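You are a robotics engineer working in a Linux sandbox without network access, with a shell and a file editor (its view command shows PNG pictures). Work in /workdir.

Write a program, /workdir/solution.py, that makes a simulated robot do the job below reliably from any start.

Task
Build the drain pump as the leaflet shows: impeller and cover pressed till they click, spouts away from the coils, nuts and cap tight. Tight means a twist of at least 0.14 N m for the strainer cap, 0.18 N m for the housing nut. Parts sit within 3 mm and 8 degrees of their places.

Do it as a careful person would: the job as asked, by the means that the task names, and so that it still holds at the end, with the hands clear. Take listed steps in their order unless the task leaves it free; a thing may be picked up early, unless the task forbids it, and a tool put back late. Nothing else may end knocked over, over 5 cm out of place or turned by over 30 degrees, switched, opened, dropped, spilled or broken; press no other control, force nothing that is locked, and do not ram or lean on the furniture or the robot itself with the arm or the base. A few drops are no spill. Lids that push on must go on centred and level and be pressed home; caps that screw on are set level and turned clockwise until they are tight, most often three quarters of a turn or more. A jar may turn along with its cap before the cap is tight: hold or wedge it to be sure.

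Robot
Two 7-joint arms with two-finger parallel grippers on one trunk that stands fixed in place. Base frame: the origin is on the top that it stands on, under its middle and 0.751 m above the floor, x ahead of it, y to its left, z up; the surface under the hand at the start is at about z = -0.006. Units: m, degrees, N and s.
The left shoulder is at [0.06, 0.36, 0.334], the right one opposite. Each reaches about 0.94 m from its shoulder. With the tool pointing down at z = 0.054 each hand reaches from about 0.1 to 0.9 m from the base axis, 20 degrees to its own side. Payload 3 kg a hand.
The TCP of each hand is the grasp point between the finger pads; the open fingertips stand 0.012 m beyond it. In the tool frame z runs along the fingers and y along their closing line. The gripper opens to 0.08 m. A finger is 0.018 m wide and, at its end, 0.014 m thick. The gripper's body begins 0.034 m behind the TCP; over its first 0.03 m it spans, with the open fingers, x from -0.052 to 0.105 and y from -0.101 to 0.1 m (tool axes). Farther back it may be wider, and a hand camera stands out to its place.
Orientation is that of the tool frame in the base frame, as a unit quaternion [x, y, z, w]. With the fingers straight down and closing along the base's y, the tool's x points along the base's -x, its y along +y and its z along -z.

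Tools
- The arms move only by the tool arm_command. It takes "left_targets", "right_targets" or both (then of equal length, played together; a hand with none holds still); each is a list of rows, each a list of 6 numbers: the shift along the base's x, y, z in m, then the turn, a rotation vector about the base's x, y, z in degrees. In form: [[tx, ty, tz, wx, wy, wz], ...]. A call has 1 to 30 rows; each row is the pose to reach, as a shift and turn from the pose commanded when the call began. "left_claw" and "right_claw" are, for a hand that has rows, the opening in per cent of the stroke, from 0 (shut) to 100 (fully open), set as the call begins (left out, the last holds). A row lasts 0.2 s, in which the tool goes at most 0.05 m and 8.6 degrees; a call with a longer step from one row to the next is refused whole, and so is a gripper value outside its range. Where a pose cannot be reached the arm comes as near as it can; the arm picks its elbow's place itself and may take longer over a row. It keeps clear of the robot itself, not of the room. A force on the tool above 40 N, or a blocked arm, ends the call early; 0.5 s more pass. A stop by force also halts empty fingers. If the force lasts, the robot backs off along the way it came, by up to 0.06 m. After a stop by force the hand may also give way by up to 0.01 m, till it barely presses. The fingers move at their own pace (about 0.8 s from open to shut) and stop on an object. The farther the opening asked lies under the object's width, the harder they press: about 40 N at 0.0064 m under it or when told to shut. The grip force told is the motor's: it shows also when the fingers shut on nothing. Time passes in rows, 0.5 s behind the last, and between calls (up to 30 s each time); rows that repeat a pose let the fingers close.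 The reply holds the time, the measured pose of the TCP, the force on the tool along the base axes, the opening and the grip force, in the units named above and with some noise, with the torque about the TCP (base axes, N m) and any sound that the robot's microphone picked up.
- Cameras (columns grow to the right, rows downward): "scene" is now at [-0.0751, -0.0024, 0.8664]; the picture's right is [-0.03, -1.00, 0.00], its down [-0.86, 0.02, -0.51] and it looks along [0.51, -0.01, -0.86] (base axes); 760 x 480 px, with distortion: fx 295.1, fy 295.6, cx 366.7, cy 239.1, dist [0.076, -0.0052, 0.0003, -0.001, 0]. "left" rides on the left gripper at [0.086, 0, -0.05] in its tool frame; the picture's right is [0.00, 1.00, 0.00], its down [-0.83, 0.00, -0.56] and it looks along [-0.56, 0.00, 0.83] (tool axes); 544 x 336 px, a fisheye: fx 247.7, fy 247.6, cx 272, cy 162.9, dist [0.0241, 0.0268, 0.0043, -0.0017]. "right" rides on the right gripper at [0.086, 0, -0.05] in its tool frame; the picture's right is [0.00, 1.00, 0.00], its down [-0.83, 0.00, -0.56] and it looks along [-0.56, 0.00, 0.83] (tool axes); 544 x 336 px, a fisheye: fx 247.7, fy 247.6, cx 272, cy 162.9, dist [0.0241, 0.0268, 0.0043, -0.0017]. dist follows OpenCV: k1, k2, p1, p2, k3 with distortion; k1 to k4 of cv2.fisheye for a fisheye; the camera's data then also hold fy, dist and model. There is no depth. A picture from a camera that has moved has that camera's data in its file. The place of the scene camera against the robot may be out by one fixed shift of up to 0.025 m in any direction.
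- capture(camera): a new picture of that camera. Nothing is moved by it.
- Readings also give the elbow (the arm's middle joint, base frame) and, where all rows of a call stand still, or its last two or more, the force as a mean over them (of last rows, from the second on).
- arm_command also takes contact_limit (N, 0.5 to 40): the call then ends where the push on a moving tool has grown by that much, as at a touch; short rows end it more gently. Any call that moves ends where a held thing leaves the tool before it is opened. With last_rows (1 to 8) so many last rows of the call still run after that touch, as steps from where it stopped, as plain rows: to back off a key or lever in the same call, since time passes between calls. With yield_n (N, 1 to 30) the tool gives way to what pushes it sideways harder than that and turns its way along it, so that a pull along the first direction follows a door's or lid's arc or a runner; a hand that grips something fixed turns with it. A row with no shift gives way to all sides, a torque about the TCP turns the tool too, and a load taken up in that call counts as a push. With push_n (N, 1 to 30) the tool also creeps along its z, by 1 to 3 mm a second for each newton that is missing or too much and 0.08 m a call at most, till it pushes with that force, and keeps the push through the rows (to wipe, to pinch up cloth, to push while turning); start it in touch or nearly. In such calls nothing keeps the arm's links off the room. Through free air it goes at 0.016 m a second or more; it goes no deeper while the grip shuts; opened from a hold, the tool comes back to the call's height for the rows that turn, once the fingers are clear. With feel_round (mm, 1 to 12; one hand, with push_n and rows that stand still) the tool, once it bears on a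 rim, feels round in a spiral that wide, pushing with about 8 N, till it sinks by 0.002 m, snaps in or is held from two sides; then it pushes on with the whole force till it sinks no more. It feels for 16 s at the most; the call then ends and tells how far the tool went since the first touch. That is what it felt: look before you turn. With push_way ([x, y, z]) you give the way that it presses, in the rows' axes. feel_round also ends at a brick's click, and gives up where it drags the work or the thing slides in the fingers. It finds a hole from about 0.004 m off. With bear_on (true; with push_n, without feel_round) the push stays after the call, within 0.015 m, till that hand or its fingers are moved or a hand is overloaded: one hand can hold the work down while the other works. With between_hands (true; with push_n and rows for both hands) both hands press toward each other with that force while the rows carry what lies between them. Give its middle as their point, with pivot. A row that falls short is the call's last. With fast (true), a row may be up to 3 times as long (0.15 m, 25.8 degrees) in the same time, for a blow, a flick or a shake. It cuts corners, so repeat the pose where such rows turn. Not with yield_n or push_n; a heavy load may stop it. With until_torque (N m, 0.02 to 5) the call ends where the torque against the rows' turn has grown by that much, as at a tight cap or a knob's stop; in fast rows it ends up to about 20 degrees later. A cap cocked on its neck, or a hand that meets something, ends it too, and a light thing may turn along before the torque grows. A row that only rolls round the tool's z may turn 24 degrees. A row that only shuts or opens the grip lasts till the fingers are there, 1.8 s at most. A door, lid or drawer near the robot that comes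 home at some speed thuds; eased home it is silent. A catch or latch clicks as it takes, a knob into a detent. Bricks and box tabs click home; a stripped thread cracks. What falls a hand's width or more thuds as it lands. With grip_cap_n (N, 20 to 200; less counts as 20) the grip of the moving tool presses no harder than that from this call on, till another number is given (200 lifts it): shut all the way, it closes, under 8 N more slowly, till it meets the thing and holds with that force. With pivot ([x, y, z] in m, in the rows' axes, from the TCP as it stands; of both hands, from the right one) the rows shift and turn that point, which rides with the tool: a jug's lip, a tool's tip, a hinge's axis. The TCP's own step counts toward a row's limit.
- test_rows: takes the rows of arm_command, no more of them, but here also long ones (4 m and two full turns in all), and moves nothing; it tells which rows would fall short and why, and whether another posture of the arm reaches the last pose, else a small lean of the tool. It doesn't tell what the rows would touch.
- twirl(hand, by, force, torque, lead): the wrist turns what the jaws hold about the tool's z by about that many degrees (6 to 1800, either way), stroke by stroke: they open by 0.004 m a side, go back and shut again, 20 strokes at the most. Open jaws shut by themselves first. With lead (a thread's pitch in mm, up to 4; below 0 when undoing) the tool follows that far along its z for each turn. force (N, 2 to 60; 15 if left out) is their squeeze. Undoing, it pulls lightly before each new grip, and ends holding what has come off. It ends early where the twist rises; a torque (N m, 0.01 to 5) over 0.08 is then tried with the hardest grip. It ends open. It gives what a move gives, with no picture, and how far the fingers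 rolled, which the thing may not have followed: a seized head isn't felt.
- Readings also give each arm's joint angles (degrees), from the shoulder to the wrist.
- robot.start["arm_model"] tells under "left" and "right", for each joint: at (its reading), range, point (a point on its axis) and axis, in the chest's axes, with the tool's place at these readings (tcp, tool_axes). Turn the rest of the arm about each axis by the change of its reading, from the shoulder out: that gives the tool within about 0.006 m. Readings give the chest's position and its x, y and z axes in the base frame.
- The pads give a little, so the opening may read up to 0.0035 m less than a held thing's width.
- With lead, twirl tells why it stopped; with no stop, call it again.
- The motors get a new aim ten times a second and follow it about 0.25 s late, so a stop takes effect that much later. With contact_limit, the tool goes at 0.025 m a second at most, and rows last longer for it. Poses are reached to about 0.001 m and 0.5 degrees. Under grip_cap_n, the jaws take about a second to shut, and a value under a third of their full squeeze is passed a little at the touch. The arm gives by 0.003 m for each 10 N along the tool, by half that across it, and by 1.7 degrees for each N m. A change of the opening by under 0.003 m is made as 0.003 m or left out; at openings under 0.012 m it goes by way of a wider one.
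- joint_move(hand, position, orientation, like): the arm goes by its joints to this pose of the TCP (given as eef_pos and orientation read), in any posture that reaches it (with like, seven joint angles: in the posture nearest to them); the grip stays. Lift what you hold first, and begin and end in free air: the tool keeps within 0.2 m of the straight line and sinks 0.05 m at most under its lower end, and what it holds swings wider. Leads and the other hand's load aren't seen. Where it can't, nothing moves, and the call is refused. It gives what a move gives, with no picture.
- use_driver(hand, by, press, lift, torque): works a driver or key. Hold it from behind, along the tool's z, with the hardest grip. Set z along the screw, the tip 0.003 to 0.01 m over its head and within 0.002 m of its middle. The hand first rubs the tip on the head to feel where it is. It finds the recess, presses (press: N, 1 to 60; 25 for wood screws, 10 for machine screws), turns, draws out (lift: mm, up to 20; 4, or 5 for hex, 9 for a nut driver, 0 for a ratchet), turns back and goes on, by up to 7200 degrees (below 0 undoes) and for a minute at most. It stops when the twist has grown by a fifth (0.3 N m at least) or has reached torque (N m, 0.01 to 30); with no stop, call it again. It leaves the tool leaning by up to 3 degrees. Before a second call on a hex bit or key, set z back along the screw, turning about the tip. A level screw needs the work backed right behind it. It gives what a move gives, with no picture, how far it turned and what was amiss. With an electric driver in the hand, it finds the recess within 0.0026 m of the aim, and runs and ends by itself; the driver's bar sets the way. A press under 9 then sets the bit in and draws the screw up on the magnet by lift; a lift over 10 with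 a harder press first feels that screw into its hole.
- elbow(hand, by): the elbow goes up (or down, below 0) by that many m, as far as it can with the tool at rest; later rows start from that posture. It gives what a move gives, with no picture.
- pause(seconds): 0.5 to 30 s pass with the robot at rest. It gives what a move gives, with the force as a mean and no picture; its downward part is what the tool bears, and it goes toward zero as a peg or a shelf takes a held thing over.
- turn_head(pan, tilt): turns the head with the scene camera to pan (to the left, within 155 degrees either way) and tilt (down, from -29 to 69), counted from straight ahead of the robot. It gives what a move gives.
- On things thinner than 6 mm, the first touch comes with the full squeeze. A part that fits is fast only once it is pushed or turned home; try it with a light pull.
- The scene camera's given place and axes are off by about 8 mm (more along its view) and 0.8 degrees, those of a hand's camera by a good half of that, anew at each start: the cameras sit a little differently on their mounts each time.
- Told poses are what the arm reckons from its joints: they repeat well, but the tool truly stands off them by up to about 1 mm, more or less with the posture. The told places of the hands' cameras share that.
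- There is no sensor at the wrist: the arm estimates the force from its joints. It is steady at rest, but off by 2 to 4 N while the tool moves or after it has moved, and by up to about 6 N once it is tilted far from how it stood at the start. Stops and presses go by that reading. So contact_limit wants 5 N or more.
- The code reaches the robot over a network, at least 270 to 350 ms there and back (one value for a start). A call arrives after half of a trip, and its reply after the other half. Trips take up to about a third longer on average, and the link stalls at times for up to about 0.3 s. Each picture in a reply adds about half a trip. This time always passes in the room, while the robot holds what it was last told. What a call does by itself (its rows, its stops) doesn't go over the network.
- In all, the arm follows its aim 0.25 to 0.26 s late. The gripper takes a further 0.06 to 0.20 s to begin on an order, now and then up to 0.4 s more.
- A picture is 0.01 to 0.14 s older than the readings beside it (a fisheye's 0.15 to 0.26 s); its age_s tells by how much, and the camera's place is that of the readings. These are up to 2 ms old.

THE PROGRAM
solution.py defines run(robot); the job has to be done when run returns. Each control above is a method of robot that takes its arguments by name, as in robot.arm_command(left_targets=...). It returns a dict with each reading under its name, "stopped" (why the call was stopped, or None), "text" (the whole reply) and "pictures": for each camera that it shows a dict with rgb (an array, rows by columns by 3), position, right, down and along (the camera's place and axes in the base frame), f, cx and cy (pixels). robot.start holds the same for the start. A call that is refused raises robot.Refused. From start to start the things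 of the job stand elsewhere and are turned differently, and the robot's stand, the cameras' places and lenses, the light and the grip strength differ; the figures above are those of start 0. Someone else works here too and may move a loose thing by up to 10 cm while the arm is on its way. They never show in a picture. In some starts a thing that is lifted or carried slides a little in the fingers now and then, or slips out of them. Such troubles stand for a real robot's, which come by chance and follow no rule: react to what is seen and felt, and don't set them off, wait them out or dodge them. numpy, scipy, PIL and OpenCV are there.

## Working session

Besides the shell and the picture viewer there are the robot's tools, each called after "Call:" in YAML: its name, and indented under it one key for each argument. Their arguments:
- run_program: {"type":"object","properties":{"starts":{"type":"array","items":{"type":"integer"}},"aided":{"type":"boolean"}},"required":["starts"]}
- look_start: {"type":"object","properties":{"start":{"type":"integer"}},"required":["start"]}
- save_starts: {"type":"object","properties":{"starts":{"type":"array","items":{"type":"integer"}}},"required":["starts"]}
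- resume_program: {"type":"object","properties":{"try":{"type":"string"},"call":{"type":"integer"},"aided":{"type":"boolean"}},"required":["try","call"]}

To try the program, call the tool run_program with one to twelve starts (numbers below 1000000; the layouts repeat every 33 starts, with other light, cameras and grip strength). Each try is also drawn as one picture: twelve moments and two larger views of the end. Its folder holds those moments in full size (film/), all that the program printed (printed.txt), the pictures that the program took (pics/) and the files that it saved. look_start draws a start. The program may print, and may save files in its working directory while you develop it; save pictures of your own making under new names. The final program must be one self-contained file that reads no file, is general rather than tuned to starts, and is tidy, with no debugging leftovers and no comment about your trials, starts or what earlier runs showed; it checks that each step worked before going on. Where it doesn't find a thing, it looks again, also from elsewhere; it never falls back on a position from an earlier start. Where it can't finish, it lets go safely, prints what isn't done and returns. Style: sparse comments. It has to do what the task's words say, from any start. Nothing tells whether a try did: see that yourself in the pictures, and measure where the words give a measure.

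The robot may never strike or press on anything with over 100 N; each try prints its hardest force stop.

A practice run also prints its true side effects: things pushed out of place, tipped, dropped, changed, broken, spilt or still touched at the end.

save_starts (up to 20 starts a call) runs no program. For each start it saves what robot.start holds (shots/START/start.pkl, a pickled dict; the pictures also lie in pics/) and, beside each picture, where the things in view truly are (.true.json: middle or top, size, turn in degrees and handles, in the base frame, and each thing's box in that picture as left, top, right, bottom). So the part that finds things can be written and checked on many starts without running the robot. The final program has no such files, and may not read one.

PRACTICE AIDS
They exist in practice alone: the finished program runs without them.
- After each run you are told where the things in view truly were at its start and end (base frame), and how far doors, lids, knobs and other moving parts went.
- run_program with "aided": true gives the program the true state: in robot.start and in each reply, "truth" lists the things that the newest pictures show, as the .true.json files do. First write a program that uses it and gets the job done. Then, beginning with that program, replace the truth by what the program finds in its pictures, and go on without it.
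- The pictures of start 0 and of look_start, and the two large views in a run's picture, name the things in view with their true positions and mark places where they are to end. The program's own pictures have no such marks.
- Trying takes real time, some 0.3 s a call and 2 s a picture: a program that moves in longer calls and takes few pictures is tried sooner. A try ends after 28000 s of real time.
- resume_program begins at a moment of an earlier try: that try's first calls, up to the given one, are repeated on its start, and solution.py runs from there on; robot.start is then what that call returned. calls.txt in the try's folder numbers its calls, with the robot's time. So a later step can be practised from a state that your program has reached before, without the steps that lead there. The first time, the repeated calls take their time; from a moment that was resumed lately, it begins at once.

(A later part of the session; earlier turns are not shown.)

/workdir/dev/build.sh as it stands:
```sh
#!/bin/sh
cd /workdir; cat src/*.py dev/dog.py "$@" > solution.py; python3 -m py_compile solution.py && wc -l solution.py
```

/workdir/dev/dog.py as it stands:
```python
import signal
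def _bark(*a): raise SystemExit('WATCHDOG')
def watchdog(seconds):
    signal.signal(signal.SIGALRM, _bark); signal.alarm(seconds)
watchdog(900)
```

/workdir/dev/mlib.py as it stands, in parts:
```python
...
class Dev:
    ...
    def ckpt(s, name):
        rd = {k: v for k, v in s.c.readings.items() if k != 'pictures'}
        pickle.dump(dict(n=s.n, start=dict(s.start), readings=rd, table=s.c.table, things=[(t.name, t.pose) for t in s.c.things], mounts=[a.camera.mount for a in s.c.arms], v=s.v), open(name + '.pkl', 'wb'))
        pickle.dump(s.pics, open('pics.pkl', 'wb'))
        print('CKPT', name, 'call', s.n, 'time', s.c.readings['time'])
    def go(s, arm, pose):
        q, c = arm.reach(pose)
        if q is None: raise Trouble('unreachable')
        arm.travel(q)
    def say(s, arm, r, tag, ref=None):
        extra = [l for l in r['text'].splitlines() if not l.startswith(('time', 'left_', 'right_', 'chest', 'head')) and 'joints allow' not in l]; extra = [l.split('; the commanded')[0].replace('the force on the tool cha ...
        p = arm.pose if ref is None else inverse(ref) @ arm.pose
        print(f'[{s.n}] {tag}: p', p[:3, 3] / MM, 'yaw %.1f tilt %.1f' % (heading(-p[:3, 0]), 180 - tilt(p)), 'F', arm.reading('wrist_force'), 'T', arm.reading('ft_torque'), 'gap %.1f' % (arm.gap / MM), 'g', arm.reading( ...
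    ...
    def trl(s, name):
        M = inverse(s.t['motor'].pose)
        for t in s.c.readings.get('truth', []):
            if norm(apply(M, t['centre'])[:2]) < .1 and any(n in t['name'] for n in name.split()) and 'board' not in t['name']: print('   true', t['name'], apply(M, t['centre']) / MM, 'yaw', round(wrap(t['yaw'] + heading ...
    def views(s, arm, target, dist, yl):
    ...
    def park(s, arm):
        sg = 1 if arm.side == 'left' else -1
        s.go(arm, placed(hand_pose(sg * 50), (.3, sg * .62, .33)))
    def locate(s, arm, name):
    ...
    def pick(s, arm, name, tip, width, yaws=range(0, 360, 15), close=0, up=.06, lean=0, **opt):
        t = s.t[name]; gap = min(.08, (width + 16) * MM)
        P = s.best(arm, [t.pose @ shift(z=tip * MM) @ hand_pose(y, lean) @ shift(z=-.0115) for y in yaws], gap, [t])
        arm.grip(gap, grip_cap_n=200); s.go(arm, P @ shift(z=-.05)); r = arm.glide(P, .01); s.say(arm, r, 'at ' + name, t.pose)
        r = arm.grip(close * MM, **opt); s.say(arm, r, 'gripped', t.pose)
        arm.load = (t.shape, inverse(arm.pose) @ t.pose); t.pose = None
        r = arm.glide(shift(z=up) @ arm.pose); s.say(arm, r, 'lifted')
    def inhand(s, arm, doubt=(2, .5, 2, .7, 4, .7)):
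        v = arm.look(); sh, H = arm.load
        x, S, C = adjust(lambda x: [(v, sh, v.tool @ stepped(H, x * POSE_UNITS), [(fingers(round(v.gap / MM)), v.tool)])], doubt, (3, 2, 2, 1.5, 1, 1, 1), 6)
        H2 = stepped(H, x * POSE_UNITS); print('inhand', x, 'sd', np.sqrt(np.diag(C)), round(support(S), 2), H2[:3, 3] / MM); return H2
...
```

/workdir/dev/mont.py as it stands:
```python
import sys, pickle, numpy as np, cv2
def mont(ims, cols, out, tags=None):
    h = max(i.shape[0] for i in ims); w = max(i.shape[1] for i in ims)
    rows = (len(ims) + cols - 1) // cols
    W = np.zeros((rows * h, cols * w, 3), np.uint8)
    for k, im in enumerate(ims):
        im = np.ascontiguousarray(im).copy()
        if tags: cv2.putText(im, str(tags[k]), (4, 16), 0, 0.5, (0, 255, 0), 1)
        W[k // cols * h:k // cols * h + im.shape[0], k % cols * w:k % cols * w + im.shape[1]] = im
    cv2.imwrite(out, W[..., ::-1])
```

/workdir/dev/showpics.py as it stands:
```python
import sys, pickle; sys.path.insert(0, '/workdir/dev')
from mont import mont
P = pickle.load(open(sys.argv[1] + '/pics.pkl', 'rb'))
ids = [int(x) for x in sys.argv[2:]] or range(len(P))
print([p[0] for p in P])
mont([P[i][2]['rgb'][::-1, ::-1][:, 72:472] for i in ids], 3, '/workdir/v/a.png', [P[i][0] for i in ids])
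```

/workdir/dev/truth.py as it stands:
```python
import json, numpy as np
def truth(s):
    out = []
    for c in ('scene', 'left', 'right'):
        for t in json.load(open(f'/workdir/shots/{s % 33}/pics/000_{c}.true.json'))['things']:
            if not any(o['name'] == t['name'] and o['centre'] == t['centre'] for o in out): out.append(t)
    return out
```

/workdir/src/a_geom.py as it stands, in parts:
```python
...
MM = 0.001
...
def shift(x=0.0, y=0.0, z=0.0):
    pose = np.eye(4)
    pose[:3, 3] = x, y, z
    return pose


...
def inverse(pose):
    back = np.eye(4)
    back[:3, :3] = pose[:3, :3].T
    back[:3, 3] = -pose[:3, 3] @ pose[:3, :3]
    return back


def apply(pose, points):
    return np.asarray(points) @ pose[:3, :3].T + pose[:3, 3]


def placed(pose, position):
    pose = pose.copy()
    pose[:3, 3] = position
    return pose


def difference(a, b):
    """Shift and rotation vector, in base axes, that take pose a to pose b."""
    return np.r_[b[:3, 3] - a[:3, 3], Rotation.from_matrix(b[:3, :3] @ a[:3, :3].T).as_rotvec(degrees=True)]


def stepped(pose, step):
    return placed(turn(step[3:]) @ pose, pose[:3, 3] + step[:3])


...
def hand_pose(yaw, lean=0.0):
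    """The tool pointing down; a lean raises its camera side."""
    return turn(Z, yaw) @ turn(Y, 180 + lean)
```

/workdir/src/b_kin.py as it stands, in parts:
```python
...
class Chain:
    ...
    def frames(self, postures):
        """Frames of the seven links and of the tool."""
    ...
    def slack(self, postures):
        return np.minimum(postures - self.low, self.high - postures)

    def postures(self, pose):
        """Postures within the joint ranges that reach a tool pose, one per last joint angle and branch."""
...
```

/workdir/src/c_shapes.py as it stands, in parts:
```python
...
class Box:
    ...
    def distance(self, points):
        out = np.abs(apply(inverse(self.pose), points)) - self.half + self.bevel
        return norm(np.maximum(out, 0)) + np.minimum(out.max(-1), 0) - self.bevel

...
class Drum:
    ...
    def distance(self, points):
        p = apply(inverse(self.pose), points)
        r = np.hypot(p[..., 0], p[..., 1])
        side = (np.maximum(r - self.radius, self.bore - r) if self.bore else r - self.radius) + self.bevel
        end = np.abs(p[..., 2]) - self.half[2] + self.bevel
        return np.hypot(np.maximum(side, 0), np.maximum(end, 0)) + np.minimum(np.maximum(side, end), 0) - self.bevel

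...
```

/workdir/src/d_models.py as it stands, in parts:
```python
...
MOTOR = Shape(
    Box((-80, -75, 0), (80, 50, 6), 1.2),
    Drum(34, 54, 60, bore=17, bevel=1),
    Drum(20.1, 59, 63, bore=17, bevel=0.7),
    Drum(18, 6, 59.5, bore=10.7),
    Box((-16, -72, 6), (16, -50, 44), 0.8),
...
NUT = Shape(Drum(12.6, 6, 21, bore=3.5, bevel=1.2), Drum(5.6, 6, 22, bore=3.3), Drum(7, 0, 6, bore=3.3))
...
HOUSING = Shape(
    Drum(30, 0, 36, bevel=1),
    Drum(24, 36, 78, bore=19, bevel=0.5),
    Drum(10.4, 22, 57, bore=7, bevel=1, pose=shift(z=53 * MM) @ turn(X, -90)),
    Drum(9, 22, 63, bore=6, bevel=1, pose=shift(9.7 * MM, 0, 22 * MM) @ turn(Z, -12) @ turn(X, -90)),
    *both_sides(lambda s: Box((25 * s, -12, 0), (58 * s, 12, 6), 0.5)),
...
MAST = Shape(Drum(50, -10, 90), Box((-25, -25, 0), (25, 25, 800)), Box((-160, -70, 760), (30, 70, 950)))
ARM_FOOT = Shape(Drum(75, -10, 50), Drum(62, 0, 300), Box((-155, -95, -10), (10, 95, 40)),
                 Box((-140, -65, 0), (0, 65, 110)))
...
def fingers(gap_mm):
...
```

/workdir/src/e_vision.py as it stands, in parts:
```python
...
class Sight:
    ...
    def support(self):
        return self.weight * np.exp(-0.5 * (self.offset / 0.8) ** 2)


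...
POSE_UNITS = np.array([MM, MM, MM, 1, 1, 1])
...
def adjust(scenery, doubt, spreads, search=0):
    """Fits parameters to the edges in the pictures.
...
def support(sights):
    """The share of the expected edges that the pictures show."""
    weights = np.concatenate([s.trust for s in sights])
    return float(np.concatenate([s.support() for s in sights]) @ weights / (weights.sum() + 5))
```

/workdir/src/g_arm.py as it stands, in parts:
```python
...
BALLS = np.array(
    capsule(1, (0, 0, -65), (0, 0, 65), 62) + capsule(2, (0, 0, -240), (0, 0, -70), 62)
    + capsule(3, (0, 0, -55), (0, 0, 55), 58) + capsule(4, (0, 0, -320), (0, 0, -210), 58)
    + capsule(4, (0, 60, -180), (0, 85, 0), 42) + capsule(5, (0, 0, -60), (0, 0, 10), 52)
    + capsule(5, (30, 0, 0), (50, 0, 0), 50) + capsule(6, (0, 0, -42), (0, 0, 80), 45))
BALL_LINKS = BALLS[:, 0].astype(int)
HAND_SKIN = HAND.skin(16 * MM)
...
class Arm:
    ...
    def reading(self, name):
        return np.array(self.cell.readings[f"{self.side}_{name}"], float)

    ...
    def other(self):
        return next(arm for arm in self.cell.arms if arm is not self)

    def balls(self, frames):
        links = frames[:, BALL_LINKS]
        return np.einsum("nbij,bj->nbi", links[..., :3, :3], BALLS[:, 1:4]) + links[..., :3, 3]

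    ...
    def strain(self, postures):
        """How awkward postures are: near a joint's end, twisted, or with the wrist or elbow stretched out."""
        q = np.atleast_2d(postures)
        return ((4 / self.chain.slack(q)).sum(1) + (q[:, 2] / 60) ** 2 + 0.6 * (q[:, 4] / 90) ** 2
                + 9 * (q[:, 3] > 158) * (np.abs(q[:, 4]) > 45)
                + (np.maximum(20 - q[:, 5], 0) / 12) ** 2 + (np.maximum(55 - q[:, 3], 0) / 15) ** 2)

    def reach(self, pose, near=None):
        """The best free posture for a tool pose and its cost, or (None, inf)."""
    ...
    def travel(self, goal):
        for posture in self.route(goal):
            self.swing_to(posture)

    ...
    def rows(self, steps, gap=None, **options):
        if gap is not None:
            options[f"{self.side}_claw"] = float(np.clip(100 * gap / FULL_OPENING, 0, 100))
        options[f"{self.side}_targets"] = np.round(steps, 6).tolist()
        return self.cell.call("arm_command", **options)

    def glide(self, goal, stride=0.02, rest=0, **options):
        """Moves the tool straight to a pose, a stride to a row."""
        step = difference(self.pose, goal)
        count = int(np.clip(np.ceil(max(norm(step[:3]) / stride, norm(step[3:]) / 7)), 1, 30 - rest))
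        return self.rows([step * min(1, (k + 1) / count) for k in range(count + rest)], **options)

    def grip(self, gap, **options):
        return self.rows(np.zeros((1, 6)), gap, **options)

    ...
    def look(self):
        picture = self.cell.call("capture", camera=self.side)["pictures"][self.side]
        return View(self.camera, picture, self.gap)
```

```bash
cd /workdir && cp runs/017_start24/c8.pkl dev/ && cat > dev/m3.py <<'E'
def run(robot):
    d = Dev(robot, '/workdir/dev/c8.pkl'); a = d.L; M = d.v['motor_left']
    P = a.pose
    for k in range(30):
        r = a.rows([[0, 0, 0, 0, 0, -8 * (i + 1)] for i in range(8)], until_torque=.25); d.say(a, r, 'turn', M)
        if k % 3 == 0 or r['stopped']: a.look(); d.trl('nut' + ' motor' * bool(r['stopped']))
        if r['stopped']: break
        r = a.grip(.034)
        s = difference(a.pose, P)
        r = a.rows([s * (i + 1) / 8 for i in range(8)], until_torque=.5)
        if r['stopped']: d.say(a, r, 'back', M); break
        r = a.grip(0)
    d.ckpt('c9')
E
dev/build.sh dev/mlib.py dev/m3.py
```

```text
950 solution.py
```

Call:
resume_program:
  try: "runs/017_start24"
  call: 234
  aided: true

```text
start 24: the program ran to its end; ended at 598 s after 115 calls; force stops 0; side effects: dp nut1 is still touched; picture: runs/018_start24/film.png
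truly, at the start (base frame, m): pump motor middle [0.286, -0.199, 0.037], turned -129.0 degrees; magnet rotor middle [0.423, 0.193, 0.03], turned -109.0 degrees; brass bearing middle [0.172, 0.083, 0.003], turned -73.0 degrees; red pump seal middle [0.211, 0.024, 0.01], turned 84.0 degrees; pump housing middle [0.477, -0.394, 0.044], turned 3.0 degrees; blue strainer middle [0.353, -0.023, 0.03], turned -162.0 degrees; white impeller middle [0.448, -0.031, 0.014], turned 158.0 degrees; strainer cap middle [0.35, -0.412, 0.02], turned -88.0 degrees; housing nut middle [0.252, -0.514, 0.016], turned -88.0 degrees; housing nut middle [0.237, -0.562, 0.008], turned -61.0 degrees; yellow terminal cover middle [0.269, 0.103, 0.014], turned 178.0 degrees; pump leaflet middle [0.653, -0.142, 0.13], turned -83.0 degrees; housing board middle [0.361, -0.458, 0.001], turned -80.0 degrees; rotor board middle [0.329, 0.051, 0.007], turned -88.0 degrees
truly, at the end (base frame, m): pump motor middle [0.288, -0.195, 0.037], turned -129.0 degrees; red pump seal middle [0.297, -0.203, 0.063], turned 80.0 degrees; pump housing middle [0.31, -0.214, 0.096], turned -128.0 degrees; blue strainer middle [0.353, -0.023, 0.03], turned -162.0 degrees; white impeller middle [0.297, -0.203, 0.08], turned 127.0 degrees; strainer cap middle [0.35, -0.412, 0.02], turned -88.0 degrees; housing nut middle [0.161, 0.0, 0.008], turned 16.0 degrees; yellow terminal cover middle [0.269, 0.103, 0.014], turned 178.0 degrees; rotor board middle [0.329, 0.051, 0.007], turned -88.0 degrees; pump leaflet middle [0.653, -0.142, 0.13], turned -83.0 degrees; housing board middle [0.361, -0.458, 0.001], turned -80.0 degrees
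)']
   true housing nut [-64.88  -0.7   81.  ] yaw 58 tilt 0
[318] turn: p [-62.48  -1.46  97.4 ] yaw 174.7 tilt 0.1 F [-1.2  5.   0.6] T [-0.1   0.13  0.1 ] gap 24.8 g 29.9 ['left hand out of reach, approached as far as the arm can: row 6 (row 6: joint 7 at its end (1 is at the shoulder); short by 0.0 m and 11.0 degrees)']
[322] turn: p [-61.49  -2.19  97.6 ] yaw 174.2 tilt 0.4 F [-2.3  0.7 -1.2] T [-0.14  0.19  0.07] gap 24.5 g 29.4 ['left hand out of reach, approached as far as the arm can: row 6 (row 6: joint 7 at its end (1 is at the shoulder); short by 0.001 m and 10.0 degrees)']
[326] turn: p [-62.28  -2.33  96.9 ] yaw 174.7 tilt 0.2 F [-1.9  2.   0. ] T [-0.09  0.1  -0.05] gap 24.8 g 30.1 ['left hand out of reach, approached as far as the arm can: row 6 (row 6: joint 7 at its end (1 is at the shoulder); short by 0.0 m and 11.0 degrees)']
   true housing nut [-65.03  -2.11  81.  ] yaw -56 tilt 0
[331] turn: p [-61.5   -2.34  96.8 ] yaw 174.4 tilt 0.1 F [-4.5  3.1 -0.8] T [-0.15  0.21 -0.1 ] gap 25.2 g 29.9 ['left hand out of reach, approached as far as the arm can: row 6 (row 6: joint 7 at its end (1 is at the shoulder); short by 0.0 m and 11.0 degrees)']
[335] turn: p [-61.97  -0.66  97.  ] yaw 175.1 tilt 0.3 F [-4.9  1.9  1.2] T [-0.02  0.21  0.06] gap 24.8 g 29.7 ['left hand out of reach, approached as far as the arm can: row 6 (row 6: joint 7 at its end (1 is at the shoulder); short by 0.0 m and 11.0 degrees)']
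[339] turn: p [-63.1   -0.54  97.8 ] yaw 175.0 tilt 0.1 F [-2.2  1.2 -0.3] T [0.1  0.2  0.16] gap 24.5 g 29.7 ['left hand out of reach, approached as far as the arm can: row 5 (row 5: joint 7 at its end (1 is at the shoulder); short by 0.0 m and 3.0 degrees)']
   true housing nut [-65.51   0.07  81.  ] yaw -169 tilt 0
[344] turn: p [-63.07  -1.68  97.9 ] yaw 174.7 tilt 0.3 F [0.4 2.  0.1] T [ 0.2   0.36 -0.01] gap 24.5 g 29.9 ['left hand out of reach, approached as far as the arm can: row 6 (row 6: joint 7 at its end (1 is at the shoulder); short by 0.0 m and 11.0 degrees)']
[348] turn: p [-62.28  -2.33  97.4 ] yaw 174.9 tilt 0.4 F [ 0.2 -2.1 -1.2] T [0.2  0.27 0.08] gap 25.2 g 30.5 ['left hand out of reach, approached as far as the arm can: row 6 (row 6: joint 7 at its end (1 is at the shoulder); short by 0.0 m and 11.0 degrees)', 'stopped in row 6 (left hand): the torque grew by the amount asked']
   true pump motor [ -4.37 -13.46  40.  ] yaw 0 tilt 0
   true housing nut [-66.44  -1.96  80.  ] yaw 117 tilt 0
CKPT c9 call 349 time 597.1
```

```bash
cd /workdir && cp runs/018_start24/c9.pkl dev/ && cat >> dev/mlib.py <<'E'
    def remotor(s, arm, V=None):
        T0 = s.v['motor_' + arm.side]
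        V = V or s.views(arm, apply(T0, (0, 0, .07)), .24, ((0, 10), (-70, 10)))
        def scenery(x):
            T = stepped(T0, x * POSE_UNITS); Hs = T @ shift(z=.06)
            return [(v, MOTOR, T, [(HOUSING, Hs), (fingers(round(v.gap / MM)), v.tool)]) for v in V]
        x, S, C = adjust(scenery, [5, 5, .1, .01, .01, 5], (3, 3, 2, 2, 1.5, 1, 1, 1), 10)
        print('remotor', x, round(support(S), 2)); T = stepped(T0, x * POSE_UNITS)
        s.v['motor_' + arm.side] = s.t['motor'].pose = T; s.t['housing'].pose = T @ shift(z=.06); return T
E
cat > dev/m3.py <<'E'
def run(robot):
    d = Dev(robot, '/workdir/dev/c9.pkl'); a = d.L
    a.grip(.034); a.glide(shift(z=.09) @ a.pose); M = d.remotor(a)
    P = M @ shift(-.062, 0, .0915) @ hand_pose(180)
    Q = a.chain.postures(shift(z=.06) @ P); sl = a.chain.slack(Q)[:, 6]; c = a.strain(Q) + np.maximum(45 - sl, 0) / 8; q = Q[c.argmin()]; print(q, a.chain.slack(q), c.min())
    a.travel(q); a.glide(P, .01); print(a.posture, a.chain.slack(a.posture))
    P = M @ shift(-.062, 0, .0915) @ hand_pose(215); a.glide(P); n = int(min(70, a.chain.slack(a.posture)[6] - 6) // 7); total = 0
    for k in range(30):
        r = a.rows([[0, 0, 0, 0, 0, -7 * i] for i in range(n + 1)], 0, until_torque=.25); total -= difference(P, a.pose)[5]
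        if k % 3 == 0 or r['stopped']: d.say(a, r, 'turn %d' % total, M); a.look(); d.trl('nut motor')
        if r['stopped']: break
        r = a.rows([[0, 0, 0, 0, 0, 7 * n * i / 3] for i in range(4)], .034)
        if r['stopped']: d.say(a, r, 'back', M); break
    d.ckpt('c10')
    for k in range(8):
        r = a.rows([[0, 0, 0, 0, 0, -3]] * 3); d.say(a, r, 'more', M)
        if k % 2: a.look(); d.trl('nut motor')
E
dev/build.sh dev/mlib.py dev/m3.py
```

```text
963 solution.py
```

Call:
resume_program:
  try: "runs/018_start24"
  call: 349
  aided: true

```text
start 24: the program crashed; ended at 615 s after 8 calls; force stops 0; side effects: none; picture: runs/019_start24/film.png
truly, at the start (base frame, m): pump motor middle [0.286, -0.199, 0.037], turned -129.0 degrees; magnet rotor middle [0.423, 0.193, 0.03], turned -109.0 degrees; brass bearing middle [0.172, 0.083, 0.003], turned -73.0 degrees; red pump seal middle [0.211, 0.024, 0.01], turned 84.0 degrees; pump housing middle [0.477, -0.394, 0.044], turned 3.0 degrees; blue strainer middle [0.353, -0.023, 0.03], turned -162.0 degrees; white impeller middle [0.448, -0.031, 0.014], turned 158.0 degrees; strainer cap middle [0.35, -0.412, 0.02], turned -88.0 degrees; housing nut middle [0.252, -0.514, 0.016], turned -88.0 degrees; housing nut middle [0.237, -0.562, 0.008], turned -61.0 degrees; yellow terminal cover middle [0.269, 0.103, 0.014], turned 178.0 degrees; pump leaflet middle [0.653, -0.142, 0.13], turned -83.0 degrees; housing board middle [0.361, -0.458, 0.001], turned -80.0 degrees; rotor board middle [0.329, 0.051, 0.007], turned -88.0 degrees
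truly, at the end (base frame, m): pump motor middle [0.288, -0.195, 0.037], turned -129.0 degrees; pump housing middle [0.31, -0.214, 0.096], turned -128.0 degrees; blue strainer middle [0.353, -0.023, 0.03], turned -162.0 degrees; white impeller middle [0.297, -0.203, 0.08], turned 127.0 degrees; strainer cap middle [0.35, -0.412, 0.02], turned -88.0 degrees; housing nut middle [0.161, 0.0, 0.008], turned 16.0 degrees; housing nut middle [0.336, -0.154, 0.077], turned -12.0 degrees; yellow terminal cover middle [0.269, 0.103, 0.014], turned 178.0 degrees; housing board middle [0.361, -0.458, 0.001], turned -80.0 degrees; rotor board middle [0.329, 0.051, 0.007], turned -88.0 degrees; pump leaflet middle [0.653, -0.142, 0.13], turned -83.0 degrees
remotor [ 2.1   4.31 -0.02 -0.   -0.    0.98] 0.61
[128.12  57.21 -74.89 115.18  63.87  64.47  75.  ] [ 35.88  41.79  89.11  58.82 100.13  97.47  44.  ] 2.4769567093723266
Traceback (most recent call last):
  File "solution.py", line 952, in run
    a.travel(q); a.glide(P, .01); print(a.posture, a.chain.slack(a.posture))
    ~~~~~~~~^^^
  File "solution.py", line 742, in travel
    for posture in self.route(goal):
                   ~~~~~~~~~~^^^^^^
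  File "solution.py", line 739, in route
    raise Trouble("no free way for the arm")
<run_path>.Trouble: no free way for the arm
```

```bash
cd /workdir && cat runs/019_start24/printed.txt | tr -s ' ' | cut -c1-230 | head -22
```

```text
remotor [ 2.1 4.31 -0.02 -0. -0. 0.98] 0.61
[128.12 57.21 -74.89 115.18 63.87 64.47 75. ] [ 35.88 41.79 89.11 58.82 100.13 97.47 44. ] 2.4769567093723266
Traceback (most recent call last):
 File "solution.py", line 952, in run
 a.travel(q); a.glide(P, .01); print(a.posture, a.chain.slack(a.posture))
 ~~~~~~~~^^^
 File "solution.py", line 742, in travel
 for posture in self.route(goal):
 ~~~~~~~~~~^^^^^^
 File "solution.py", line 739, in route
 raise Trouble("no free way for the arm")
<run_path>.Trouble: no free way for the arm
```

```bash
cd /workdir && python3 - <<'E'
p='dev/m3.py'; s=open(p).read()
a=s.index("    P = M @ shift(-.062, 0, .0915) @ hand_pose(180)"); b=s.index("    P = M @ shift(-.062, 0, .0915) @ hand_pose(215)")
s=s[:a]+s[b:]
s=s.replace("hand_pose(215); a.glide(P);","hand_pose(215); d.go(a, shift(z=.06) @ P); a.glide(P, .01);").replace("a.chain.slack(a.posture)[6] - 6) // 7)","a.chain.slack(a.posture)[6] - 2) // 7); print(n)")
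open(p,'w').write(s)
E
dev/build.sh dev/mlib.py dev/m3.py
```

```text
960 solution.py
```

Call:
resume_program:
  try: "runs/018_start24"
  call: 349
  aided: true

```text
start 24: the program ran to its end; ended at 652 s after 35 calls; force stops 0; side effects: dp nut1 is still touched; picture: runs/020_start24/film.png
truly, at the start (base frame, m): pump motor middle [0.286, -0.199, 0.037], turned -129.0 degrees; magnet rotor middle [0.423, 0.193, 0.03], turned -109.0 degrees; brass bearing middle [0.172, 0.083, 0.003], turned -73.0 degrees; red pump seal middle [0.211, 0.024, 0.01], turned 84.0 degrees; pump housing middle [0.477, -0.394, 0.044], turned 3.0 degrees; blue strainer middle [0.353, -0.023, 0.03], turned -162.0 degrees; white impeller middle [0.448, -0.031, 0.014], turned 158.0 degrees; strainer cap middle [0.35, -0.412, 0.02], turned -88.0 degrees; housing nut middle [0.252, -0.514, 0.016], turned -88.0 degrees; housing nut middle [0.237, -0.562, 0.008], turned -61.0 degrees; yellow terminal cover middle [0.269, 0.103, 0.014], turned 178.0 degrees; pump leaflet middle [0.653, -0.142, 0.13], turned -83.0 degrees; housing board middle [0.361, -0.458, 0.001], turned -80.0 degrees; rotor board middle [0.329, 0.051, 0.007], turned -88.0 degrees
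truly, at the end (base frame, m): pump motor middle [0.287, -0.195, 0.037], turned -128.0 degrees; red pump seal middle [0.297, -0.203, 0.063], turned 80.0 degrees; pump housing middle [0.31, -0.213, 0.096], turned -128.0 degrees; blue strainer middle [0.353, -0.023, 0.03], turned -162.0 degrees; white impeller middle [0.297, -0.203, 0.08], turned 127.0 degrees; strainer cap middle [0.35, -0.412, 0.02], turned -88.0 degrees; housing nut middle [0.161, 0.0, 0.008], turned 16.0 degrees; yellow terminal cover middle [0.269, 0.103, 0.014], turned 178.0 degrees; rotor board middle [0.329, 0.051, 0.007], turned -88.0 degrees; pump leaflet middle [0.653, -0.142, 0.13], turned -83.0 degrees; housing board middle [0.361, -0.458, 0.001], turned -80.0 degrees
remotor [ 2.03  4.22 -0.01 -0.   -0.    0.83] 0.61
1
[361] turn 7: p [-62.08  -0.41  91.31] yaw -152.2 tilt 0.2 F [-0.1 -1.5  1. ] T [-0.06  0.2   0.01] gap 24.8 g 30.3 []
   true pump motor [ -0.06 -12.27  40.34] yaw 1 tilt 0
   true housing nut [-62.11  -0.21  80.21] yaw 110 tilt 0
[368] turn 27: p [-62.2   -0.25  91.21] yaw -151.8 tilt 0.4 F [-1.  -1.2  0.6] T [-0.04  0.16 -0.05] gap 25.2 g 30.1 []
   true pump motor [ -0.06 -12.27  40.34] yaw 0 tilt 0
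   true housing nut [-62.11  -0.21  80.21] yaw 90 tilt 0
[371] turn 32: p [-62.06  -0.27  91.51] yaw -149.6 tilt 0.3 F [ 0.5 -2.  -0.7] T [ 0.27  0.28 -0.03] gap 25.2 g 30.7 ['stopped in row 2 (left hand): the torque grew by the amount asked']
   true pump motor [ -0.06 -12.27  40.34] yaw 0 tilt 0
   true housing nut [-62.11  -0.21  80.21] yaw 85 tilt 0
CKPT c10 call 372 time 638.5
[373] more: p [-62.13  -0.19  91.51] yaw -152.5 tilt 0.2 F [-0.4 -2.4 -0.8] T [0.14 0.1  0.06] gap 25.2 g 29.9 []
[374] more: p [-62.13  -0.19  91.51] yaw -155.6 tilt 0.2 F [ 0.3 -1.4 -0.5] T [ 0.26  0.19 -0.01] gap 25.2 g 29.9 []
   true pump motor [ -0.06 -12.27  40.34] yaw 0 tilt 0
   true housing nut [-62.11  -0.21  80.21] yaw 80 tilt 0
[376] more: p [-62.13  -0.19  91.51] yaw -158.5 tilt 0.2 F [ 0.1 -1.8 -0.3] T [0.11 0.09 0.  ] gap 25.2 g 30.0 []
[377] more: p [-62.19  -0.11  91.51] yaw -161.6 tilt 0.2 F [-0.1 -2.4 -0.4] T [ 0.14  0.13 -0.01] gap 25.2 g 30.0 []
   true pump motor [ -0.06 -12.27  40.34] yaw 0 tilt 0
[379] more: p [-62.19  -0.11  91.51] yaw -164.7 tilt 0.2 F [ 0.5 -1.4 -0.5] T [0.06 0.31 0.02] gap 25.2 g 30.0 []
[380] more: p [-62.35  -0.24  91.51] yaw -167.5 tilt 0.3 F [-0.1 -0.4  0.2] T [-0.12  0.45  0.03] gap 25.2 g 30.0 []
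   true pump motor [ -0.06 -12.27  40.34] yaw 1 tilt 0
[382] more: p [-62.44  -0.44  91.51] yaw -170.5 tilt 0.2 F [ 0.5 -0.5  0.5] T [ 0.08  0.33 -0.03] gap 25.2 g 30.1 []
[383] more: p [-62.52  -0.5   91.51] yaw -173.5 tilt 0.3 F [1.2 1.4 0. ] T [0.11 0.22 0.01] gap 25.2 g 30.4 []
   true pump motor [  0.56 -13.05  40.34] yaw 1 tilt 0
```

```bash
cd /workdir && cat runs/020_start24/printed.txt | tr -s ' ' | cut -c1-230 | head -12; python3 dev/showpics.py runs/020_start24 0 1 2
```

```text
remotor [ 2.03 4.22 -0.01 -0. -0. 0.83] 0.61
1
[361] turn 7: p [-62.08 -0.41 91.31] yaw -152.2 tilt 0.2 F [-0.1 -1.5 1. ] T [-0.06 0.2 0.01] gap 24.8 g 30.3 []
 true pump motor [ -0.06 -12.27 40.34] yaw 1 tilt 0
 true housing nut [-62.11 -0.21 80.21] yaw 110 tilt 0
[368] turn 27: p [-62.2 -0.25 91.21] yaw -151.8 tilt 0.4 F [-1. -1.2 0.6] T [-0.04 0.16 -0.05] gap 25.2 g 30.1 []
 true pump motor [ -0.06 -12.27 40.34] yaw 0 tilt 0
 true housing nut [-62.11 -0.21 80.21] yaw 90 tilt 0
[371] turn 32: p [-62.06 -0.27 91.51] yaw -149.6 tilt 0.3 F [ 0.5 -2. -0.7] T [ 0.27 0.28 -0.03] gap 25.2 g 30.7 ['stopped in row 2 (left hand): the torque grew by the amount asked']
 true pump motor [ -0.06 -12.27 40.34] yaw 0 tilt 0
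 true housing nut [-62.11 -0.21 80.21] yaw 85 tilt 0
CKPT c10 call 372 time 638.5
[355, 357, 362, 369, 372]
```

View /workdir/v/a.png

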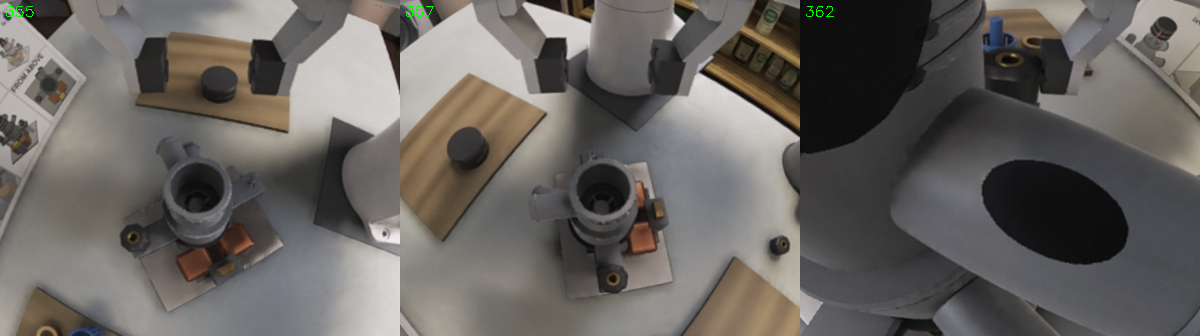

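```bash
cd /workdir && cat > dev/m3.py <<'E'
def run(robot):
    d = Dev(robot, '/workdir/dev/c9.pkl'); a = d.L
    a.grip(.034); a.glide(shift(z=.09) @ a.pose); M = d.remotor(a)
    d.pick(a, 'nut1', 14, 25, up=.12); H = d.inhand(a); a.load = (NUT, H)
    P = M @ shift(.062, 0, .08 + .025) @ hand_pose(35)
    G = placed(P @ H, apply(M, (.062, 0, .08))); P = G @ inverse(H)
    d.go(a, shift(z=.06) @ P); a.glide(shift(z=.004) @ P, .01); d.inhand(a); d.trl('nut')
    r = a.glide(shift(z=-.016) @ P, .004, contact_limit=6); d.say(a, r, 'down', M); print('   part', (inverse(M) @ a.pose @ H)[:3, 3] / MM); a.load = None
    r = a.rows(np.zeros((2, 6)), push_n=6, feel_round=3); d.say(a, r, 'feel', M); print('   part', (inverse(M) @ a.pose @ H)[:3, 3] / MM); total = 0
    P = placed(P, apply(a.pose @ H, (0, 0, .020))); t0 = time.time()
    for k in range(45):
        P0 = a.pose
        r = a.rows([[0, 0, 0, 0, 0, -10 * i] for i in range(8)], 0, until_torque=.45); total -= difference(P0, a.pose)[5]
        if k % 5 == 0 or r['stopped']: d.say(a, r, 'turn %d' % total, M); a.look(); d.trl('nut motor')
        else: print(round(total), a.reading('ft_torque')[2], end='; ')
        if r['stopped']: break
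        s = difference(a.pose, P)
        r = a.rows([np.r_[s[:5] * 0, 0]] + [np.r_[s[:3], 0, 0, s[5] * i / 3] for i in range(4)], .034)
        if r['stopped']: d.say(a, r, 'back', M); break
    d.ckpt('c10'); print(time.time() - t0)
    for k in range(10):
        r = a.rows([[0, 0, 0, 0, 0, -3]] * 3); d.say(a, r, 'more', M)
        if k % 2: a.look(); d.trl('nut motor')
E
dev/build.sh dev/mlib.py dev/m3.py
```

```text
969 solution.py
```

Call:
resume_program:
  try: "runs/018_start24"
  call: 349
  aided: true

```text
start 24: the program crashed; ended at 631 s after 21 calls; force stops 0; side effects: dp nut0 is still touched; picture: runs/021_start24/film.png
truly, at the start (base frame, m): pump motor middle [0.286, -0.199, 0.037], turned -129.0 degrees; magnet rotor middle [0.423, 0.193, 0.03], turned -109.0 degrees; brass bearing middle [0.172, 0.083, 0.003], turned -73.0 degrees; red pump seal middle [0.211, 0.024, 0.01], turned 84.0 degrees; pump housing middle [0.477, -0.394, 0.044], turned 3.0 degrees; blue strainer middle [0.353, -0.023, 0.03], turned -162.0 degrees; white impeller middle [0.448, -0.031, 0.014], turned 158.0 degrees; strainer cap middle [0.35, -0.412, 0.02], turned -88.0 degrees; housing nut middle [0.252, -0.514, 0.016], turned -88.0 degrees; housing nut middle [0.237, -0.562, 0.008], turned -61.0 degrees; yellow terminal cover middle [0.269, 0.103, 0.014], turned 178.0 degrees; pump leaflet middle [0.653, -0.142, 0.13], turned -83.0 degrees; housing board middle [0.361, -0.458, 0.001], turned -80.0 degrees; rotor board middle [0.329, 0.051, 0.007], turned -88.0 degrees
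truly, at the end (base frame, m): pump motor middle [0.288, -0.195, 0.037], turned -129.0 degrees; pump housing middle [0.31, -0.214, 0.096], turned -128.0 degrees; blue strainer middle [0.353, -0.023, 0.03], turned -162.0 degrees; strainer cap middle [0.35, -0.412, 0.02], turned -88.0 degrees; housing nut middle [0.245, -0.227, 0.148], turned 91.0 degrees; yellow terminal cover middle [0.269, 0.103, 0.014], turned 178.0 degrees; housing board middle [0.361, -0.458, 0.001], turned -80.0 degrees; rotor board middle [0.329, 0.051, 0.007], turned -88.0 degrees; pump leaflet middle [0.653, -0.142, 0.13], turned -83.0 degrees
remotor [ 2.33  4.63 -0.02  0.   -0.    1.38] 0.6
[360] at nut1: p [-0.02  0.9  25.37] yaw 164.9 tilt 0.2 F [-1.4 -1.9 -0.6] T [ 0.    0.19 -0.03] gap 40.9 g 0.0 []
[361] gripped: p [-0.09  1.02 25.47] yaw 164.9 tilt 0.2 F [-1.4 -1.8 -0.4] T [ 0.    0.19 -0.03] gap 24.5 g 29.3 []
[362] lifted: p [160.3   0.3 142.4] yaw -180.0 tilt 0.9 F [ 0.1 -1.1 -1.5] T [-0.04  0.2   0.1 ] gap 24.5 g 30.8 []
inhand [ 0.96 -0.43 -1.81 -0.13 -1.57 -0.  ] sd [0.64 0.2  0.37 0.55 0.82 0.7 ] 0.61 [ 1.22  0.55 23.66]
Traceback (most recent call last):
  File "solution.py", line 953, in run
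    d.go(a, shift(z=.06) @ P); a.glide(shift(z=.004) @ P, .01); d.inhand(a); d.trl('nut')
    ~~~~^^^^^^^^^^^^^^^^^^^^^
  File "solution.py", line 864, in go
    arm.travel(q)
    ~~~~~~~~~~^^^
  File "solution.py", line 743, in travel
    self.swing_to(posture)
    ~~~~~~~~~~~~~^^^^^^^^^
  File "solution.py", line 756, in swing_to
    self.swing_to(posture, splits - 1)
    ~~~~~~~~~~~~~^^^^^^^^^^^^^^^^^^^^^
  File "solution.py", line 756, in swing_to
    self.swing_to(posture, splits - 1)
    ~~~~~~~~~~~~~^^^^^^^^^^^^^^^^^^^^^
  File "solution.py", line 756, in swing_to
    self.swing_to(posture, splits - 1)
    ~~~~~~~~~~~~~^^^^^^^^^^^^^^^^^^^^^
  File "solution.py", line 750, in swing_to
    reply = self.cell.call("joint_move", hand=self.side, position=pose[:3, 3].tolist(), like=posture.tolist(),
  File "solution.py", line 851, in call
    r = raw(control, **a)
  File "solution.py", line 805, in call
    raise Trouble(f"{control} was refused: {refusal}") from None
<run_path>.Trouble: joint_move was refused: it found no way there; nothing moved
```

```bash
cd /workdir && cat runs/021_start24/printed.txt | tr -s ' ' | grep -v 'nut \[-6' | cut -c1-250 | head -36
```

```text
remotor [ 2.33 4.63 -0.02 0. -0. 1.38] 0.6
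[360] at nut1: p [-0.02 0.9 25.37] yaw 164.9 tilt 0.2 F [-1.4 -1.9 -0.6] T [ 0. 0.19 -0.03] gap 40.9 g 0.0 []
[361] gripped: p [-0.09 1.02 25.47] yaw 164.9 tilt 0.2 F [-1.4 -1.8 -0.4] T [ 0. 0.19 -0.03] gap 24.5 g 29.3 []
[362] lifted: p [160.3 0.3 142.4] yaw -180.0 tilt 0.9 F [ 0.1 -1.1 -1.5] T [-0.04 0.2 0.1 ] gap 24.5 g 30.8 []
inhand [ 0.96 -0.43 -1.81 -0.13 -1.57 -0. ] sd [0.64 0.2 0.37 0.55 0.82 0.7 ] 0.61 [ 1.22 0.55 23.66]
Traceback (most recent call last):
 File "solution.py", line 953, in run
 d.go(a, shift(z=.06) @ P); a.glide(shift(z=.004) @ P, .01); d.inhand(a); d.trl('nut')
 ~~~~^^^^^^^^^^^^^^^^^^^^^
 File "solution.py", line 864, in go
 arm.travel(q)
 ~~~~~~~~~~^^^
 File "solution.py", line 743, in travel
 self.swing_to(posture)
 ~~~~~~~~~~~~~^^^^^^^^^
 File "solution.py", line 756, in swing_to
 self.swing_to(posture, splits - 1)
 ~~~~~~~~~~~~~^^^^^^^^^^^^^^^^^^^^^
 File "solution.py", line 756, in swing_to
 self.swing_to(posture, splits - 1)
 ~~~~~~~~~~~~~^^^^^^^^^^^^^^^^^^^^^
 File "solution.py", line 756, in swing_to
 self.swing_to(posture, splits - 1)
 ~~~~~~~~~~~~~^^^^^^^^^^^^^^^^^^^^^
 File "solution.py", line 750, in swing_to
 reply = self.cell.call("joint_move", hand=self.side, position=pose[:3, 3].tolist(), like=posture.tolist(),
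 File "solution.py", line 851, in call
 r = raw(control, **a)
 File "solution.py", line 805, in call
 raise Trouble(f"{control} was refused: {refusal}") from None
<run_path>.Trouble: joint_move was refused: it found no way there; nothing moved
```

```bash
cd /workdir && cat > /tmp/t.py <<'E'
exec(open('/workdir/dev/load.py').read()); exec(open('/workdir/dev/mlib.py').read())
d = Dev(types.SimpleNamespace(start={}), '/workdir/dev/c9.pkl'); a = d.L
def parts(a, q):
    F = a.chain.frames([q]); B = a.balls(F)[0]; R = BALLS[:, 4]; Hn = apply(F[0, 7], HAND_SKIN)
    O = a.other.balls(a.other.chain.frames(a.other.posture))[0]
    out = {}
    for n, (P, r) in dict(elb=(B[BALL_LINKS == 3], R[BALL_LINKS == 3]), fore=(B[BALL_LINKS == 4], R[BALL_LINKS == 4]), wr=(B[BALL_LINKS >= 5], R[BALL_LINKS >= 5]), hand=(Hn, 0 * Hn[:, 0])).items():
        out[n] = [int(1000 * v) for v in ((MAST.distance(P) - r).min(), (ARM_FOOT.distance(P - [*a.chain.shoulder[:2], 0]) - r).min(), (cdist(P, B[BALL_LINKS == 1]) - r[:, None] - .062).min(), (ARM_FOOT.distance(P - [*a.other.chain.shoulder[:2], 0]) - r).min(), (cdist(P, O) - r[:, None] - R).min())]
    return out
print('mast, own foot, own shoulder, other foot, other arm')
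M = d.v['motor_left']; q, c = a.reach(M @ shift(.062, 0, .165) @ hand_pose(35)); print('REF', q.round(), parts(a, q))
for q in ([-19,17.6,70.6,166,-65.7,20,-18], [43,-70,-83,171,-72,80,42], [31,-59,-81,170,-63,80,30], [49,-45,-89,170,-70,61,24], [73,-26,-85,169,-60,37,15]): print('REF', q, parts(a, np.array(q)))
for q in ([36,-63,-70,170,-61,75,36], [25,-52,-68,169,-53,72,25], [39,-38,-73,169,-57,54,18], [62,-25,-73,169,-53,37,14], [-80,-33,86,170,59,49,-27], [29,8,8,163,-7,60,0], [-2,-6,27,171,4,43,-3]): print('ok ', q, parts(a, np.array(q)))
for t, q in (('ok', [54,10,-36,169,63,6,-45]), ('ok', [-34,16,52,165,112,-14,-96]), ('REF', [-22,12,41,167,117,-9,-99]), ('REF', [22,12,-41,167,-117,-9,9])): print(t, 'R', q, parts(d.R, np.array(q)))
E
timeout 60 python3 /tmp/t.py
```

```text
mast, own foot, own shoulder, other foot, other arm
REF [ 64.  29.   9. 105.  -6.  47. -18.] {'elb': [74, 258, 204, 458, 277], 'fore': [99, 332, 292, 237, 166], 'wr': [195, 447, 437, 115, 54], 'hand': [241, 465, 472, 70, 19]}
REF [-19, 17.6, 70.6, 166, -65.7, 20, -18] {'elb': [225, 275, 196, 631, 438], 'fore': [222, 179, 101, 423, 367], 'wr': [104, 128, 76, 340, 286], 'hand': [85, 127, 136, 312, 297]}
REF [43, -70, -83, 171, -72, 80, 42] {'elb': [523, 222, 196, 876, 744], 'fore': [514, 147, 81, 841, 752], 'wr': [450, 112, 45, 724, 674], 'hand': [400, 71, 77, 649, 624]}
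REF [31, -59, -81, 170, -63, 80, 30] {'elb': [458, 234, 196, 835, 686], 'fore': [504, 159, 85, 837, 736], 'wr': [477, 118, 51, 764, 723], 'hand': [416, 63, 60, 684, 669]}
REF [49, -45, -89, 170, -70, 61, 24] {'elb': [450, 247, 196, 844, 681], 'fore': [498, 161, 84, 825, 728], 'wr': [452, 110, 49, 719, 682], 'hand': [383, 76, 104, 645, 637]}
REF [73, -26, -85, 169, -60, 37, 15] {'elb': [358, 270, 196, 777, 595], 'fore': [432, 175, 88, 749, 644], 'wr': [395, 116, 56, 637, 582], 'hand': [330, 107, 129, 567, 546]}
ok  [36, -63, -70, 170, -61, 75, 36] {'elb': [468, 233, 196, 841, 694], 'fore': [492, 166, 88, 828, 721], 'wr': [454, 128, 56, 744, 689], 'hand': [418, 83, 61, 678, 638]}
ok  [25, -52, -68, 169, -53, 72, 25] {'elb': [398, 245, 196, 800, 633], 'fore': [478, 177, 92, 820, 702], 'wr': [476, 132, 63, 777, 717], 'hand': [445, 82, 58, 708, 678]}
ok  [39, -38, -73, 169, -57, 54, 18] {'elb': [384, 259, 196, 801, 621], 'fore': [469, 179, 90, 805, 689], 'wr': [456, 124, 60, 746, 690], 'hand': [417, 101, 96, 672, 648]}
ok  [62, -25, -73, 169, -53, 37, 14] {'elb': [337, 274, 196, 765, 577], 'fore': [420, 182, 90, 743, 630], 'wr': [397, 120, 60, 655, 594], 'hand': [348, 115, 123, 583, 554]}
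ok  [-80, -33, 86, 170, 59, 49, -27] {'elb': [79, 261, 196, 455, 279], 'fore': [192, 67, -3, 520, 369], 'wr': [376, 75, 19, 638, 582], 'hand': [367, 77, 107, 635, 619]}
ok  [29, 8, 8, 163, -7, 60, 0] {'elb': [179, 283, 204, 584, 385], 'fore': [238, 175, 152, 519, 411], 'wr': [240, 152, 156, 462, 411], 'hand': [181, 72, 126, 428, 424]}
ok  [-2, -6, 27, 171, 4, 43, -3] {'elb': [177, 296, 200, 614, 405], 'fore': [246, 129, 112, 572, 440], 'wr': [280, 113, 93, 534, 478], 'hand': [234, 74, 113, 475, 462]}
ok R [54, 10, -36, 169, 63, 6, -45] {'elb': [189, 281, 199, 577, 242], 'fore': [276, 168, 111, 549, -8], 'wr': [318, 105, 87, 551, 0], 'hand': [356, 101, 174, 583, 66]}
ok R [-34, 16, 52, 165, 112, -14, -96] {'elb': [273, 275, 197, 665, 264], 'fore': [338, 178, 113, 610, 44], 'wr': [305, 120, 93, 554, 20], 'hand': [322, 46, 153, 563, 73]}
REF R [-22, 12, 41, 167, 117, -9, -99] {'elb': [247, 279, 198, 642, 259], 'fore': [321, 173, 114, 601, 48], 'wr': [299, 103, 92, 554, 26], 'hand': [312, 29, 154, 559, 82]}
REF R [22, 12, -41, 167, -117, -9, 9] {'elb': [275, 279, 198, 646, 236], 'fore': [391, 67, 23, 702, 185], 'wr': [363, 76, 50, 623, 121], 'hand': [328, 47, 114, 602, 132]}
```

```bash
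cd /workdir && python3 -c "
import cv2,glob
im=cv2.imread('runs/021_start24/film.png'); cv2.imwrite('v/a.png', im[600:,:])"
```

```text
(no output)
```

View /workdir/v/a.png

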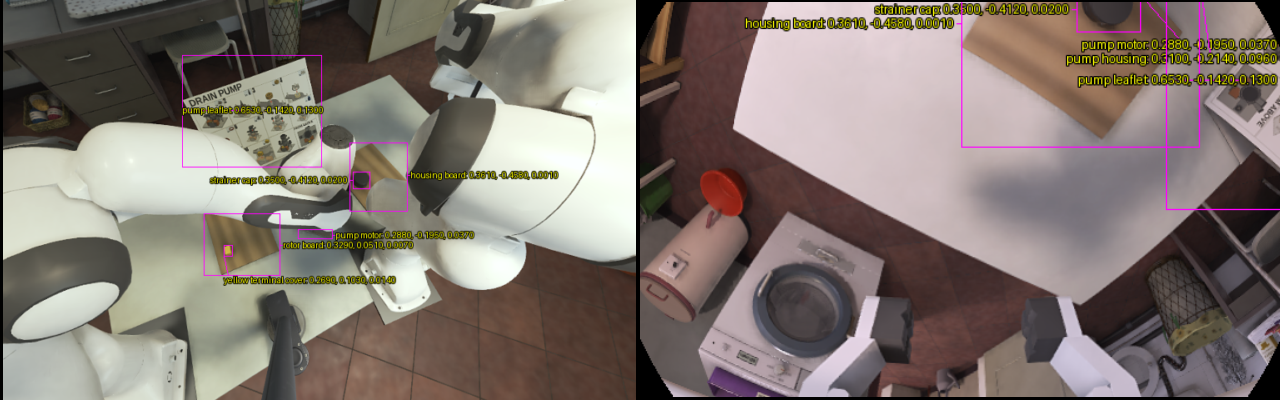

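```bash
cd /workdir && python3 - <<'E'
p='dev/mlib.py'; s=open(p).read()
s=s.replace("s.go(arm, placed(hand_pose(sg * 50), (.3, sg * .62, .33)))","arm.travel(np.array([-100, -25, 0, 150, 0, 55, 0.]))")
open(p,'w').write(s)
p='src/g_arm.py'; s=open(p).read()
s=s.replace('''links[..., :3, :3], BALLS[:, 1:4]) + links''','''links[..., :3, :3], centres) + links''').replace("        links = frames[:, BALL_LINKS]\n","        links, centres = frames[:, BALL_LINKS], BALLS[:, 1:4] * (1, self.chain.signs[0], 1)\n")
open(p,'w').write(s)
p='dev/m3.py'; s=open(p).read()
s=s.replace("M = d.remotor(a)","d.park(d.R); M = d.remotor(a); print(d.L.chain.signs)")
open(p,'w').write(s)
E
dev/build.sh dev/mlib.py dev/m3.py
```

```text
969 solution.py
```

Call:
resume_program:
  try: "runs/018_start24"
  call: 349
  aided: true

```text
start 24: the program crashed; ended at 629 s after 16 calls; force stops 0; side effects: dp nut0 is still touched; picture: runs/022_start24/film.png
truly, at the start (base frame, m): pump motor middle [0.286, -0.199, 0.037], turned -129.0 degrees; magnet rotor middle [0.423, 0.193, 0.03], turned -109.0 degrees; brass bearing middle [0.172, 0.083, 0.003], turned -73.0 degrees; red pump seal middle [0.211, 0.024, 0.01], turned 84.0 degrees; pump housing middle [0.477, -0.394, 0.044], turned 3.0 degrees; blue strainer middle [0.353, -0.023, 0.03], turned -162.0 degrees; white impeller middle [0.448, -0.031, 0.014], turned 158.0 degrees; strainer cap middle [0.35, -0.412, 0.02], turned -88.0 degrees; housing nut middle [0.252, -0.514, 0.016], turned -88.0 degrees; housing nut middle [0.237, -0.562, 0.008], turned -61.0 degrees; yellow terminal cover middle [0.269, 0.103, 0.014], turned 178.0 degrees; pump leaflet middle [0.653, -0.142, 0.13], turned -83.0 degrees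; housing board middle [0.361, -0.458, 0.001], turned -80.0 degrees; rotor board middle [0.329, 0.051, 0.007], turned -88.0 degrees
truly, at the end (base frame, m): pump motor middle [0.288, -0.195, 0.037], turned -129.0 degrees; pump housing middle [0.31, -0.214, 0.096], turned -128.0 degrees; blue strainer middle [0.353, -0.023, 0.03], turned -162.0 degrees; strainer cap middle [0.35, -0.412, 0.02], turned -88.0 degrees; housing nut middle [0.16, 0.0, 0.128], turned 16.0 degrees; housing nut middle [0.336, -0.154, 0.077], turned -12.0 degrees; yellow terminal cover middle [0.269, 0.103, 0.014], turned 178.0 degrees; rotor board middle [0.329, 0.051, 0.007], turned -88.0 degrees
remotor [ 2.26  4.4  -0.03 -0.   -0.    1.08] 0.61
[-1.  1. -1. -1. -1. -1. -1.]
[362] at nut1: p [-0.25  0.44 25.67] yaw 164.6 tilt 0.1 F [ 0.2 -1.3  0. ] T [-0.04  0.3   0.09] gap 40.9 g 0.1 []
[363] gripped: p [-0.25  0.44 25.17] yaw 164.6 tilt 0.1 F [ 0.1 -1.4  0. ] T [-0.01  0.3   0.09] gap 24.5 g 30.3 []
[364] lifted: p [159.6   0.1 142.8] yaw 179.9 tilt 0.9 F [-0.4 -1.1 -1.8] T [ 0.02  0.15 -0.03] gap 24.5 g 30.3 []
inhand [ 0.38 -0.11 -1.28  0.12 -2.11  0.  ] sd [0.63 0.19 0.36 0.56 0.83 0.7 ] 0.63 [ 0.7   0.28 23.89]
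Traceback (most recent call last):
  File "solution.py", line 953, in run
    d.go(a, shift(z=.06) @ P); a.glide(shift(z=.004) @ P, .01); d.inhand(a); d.trl('nut')
    ~~~~^^^^^^^^^^^^^^^^^^^^^
  File "solution.py", line 864, in go
    arm.travel(q)
    ~~~~~~~~~~^^^
  File "solution.py", line 742, in travel
    for posture in self.route(goal):
                   ~~~~~~~~~~^^^^^^
  File "solution.py", line 739, in route
    raise Trouble("no free way for the arm")
<run_path>.Trouble: no free way for the arm
```

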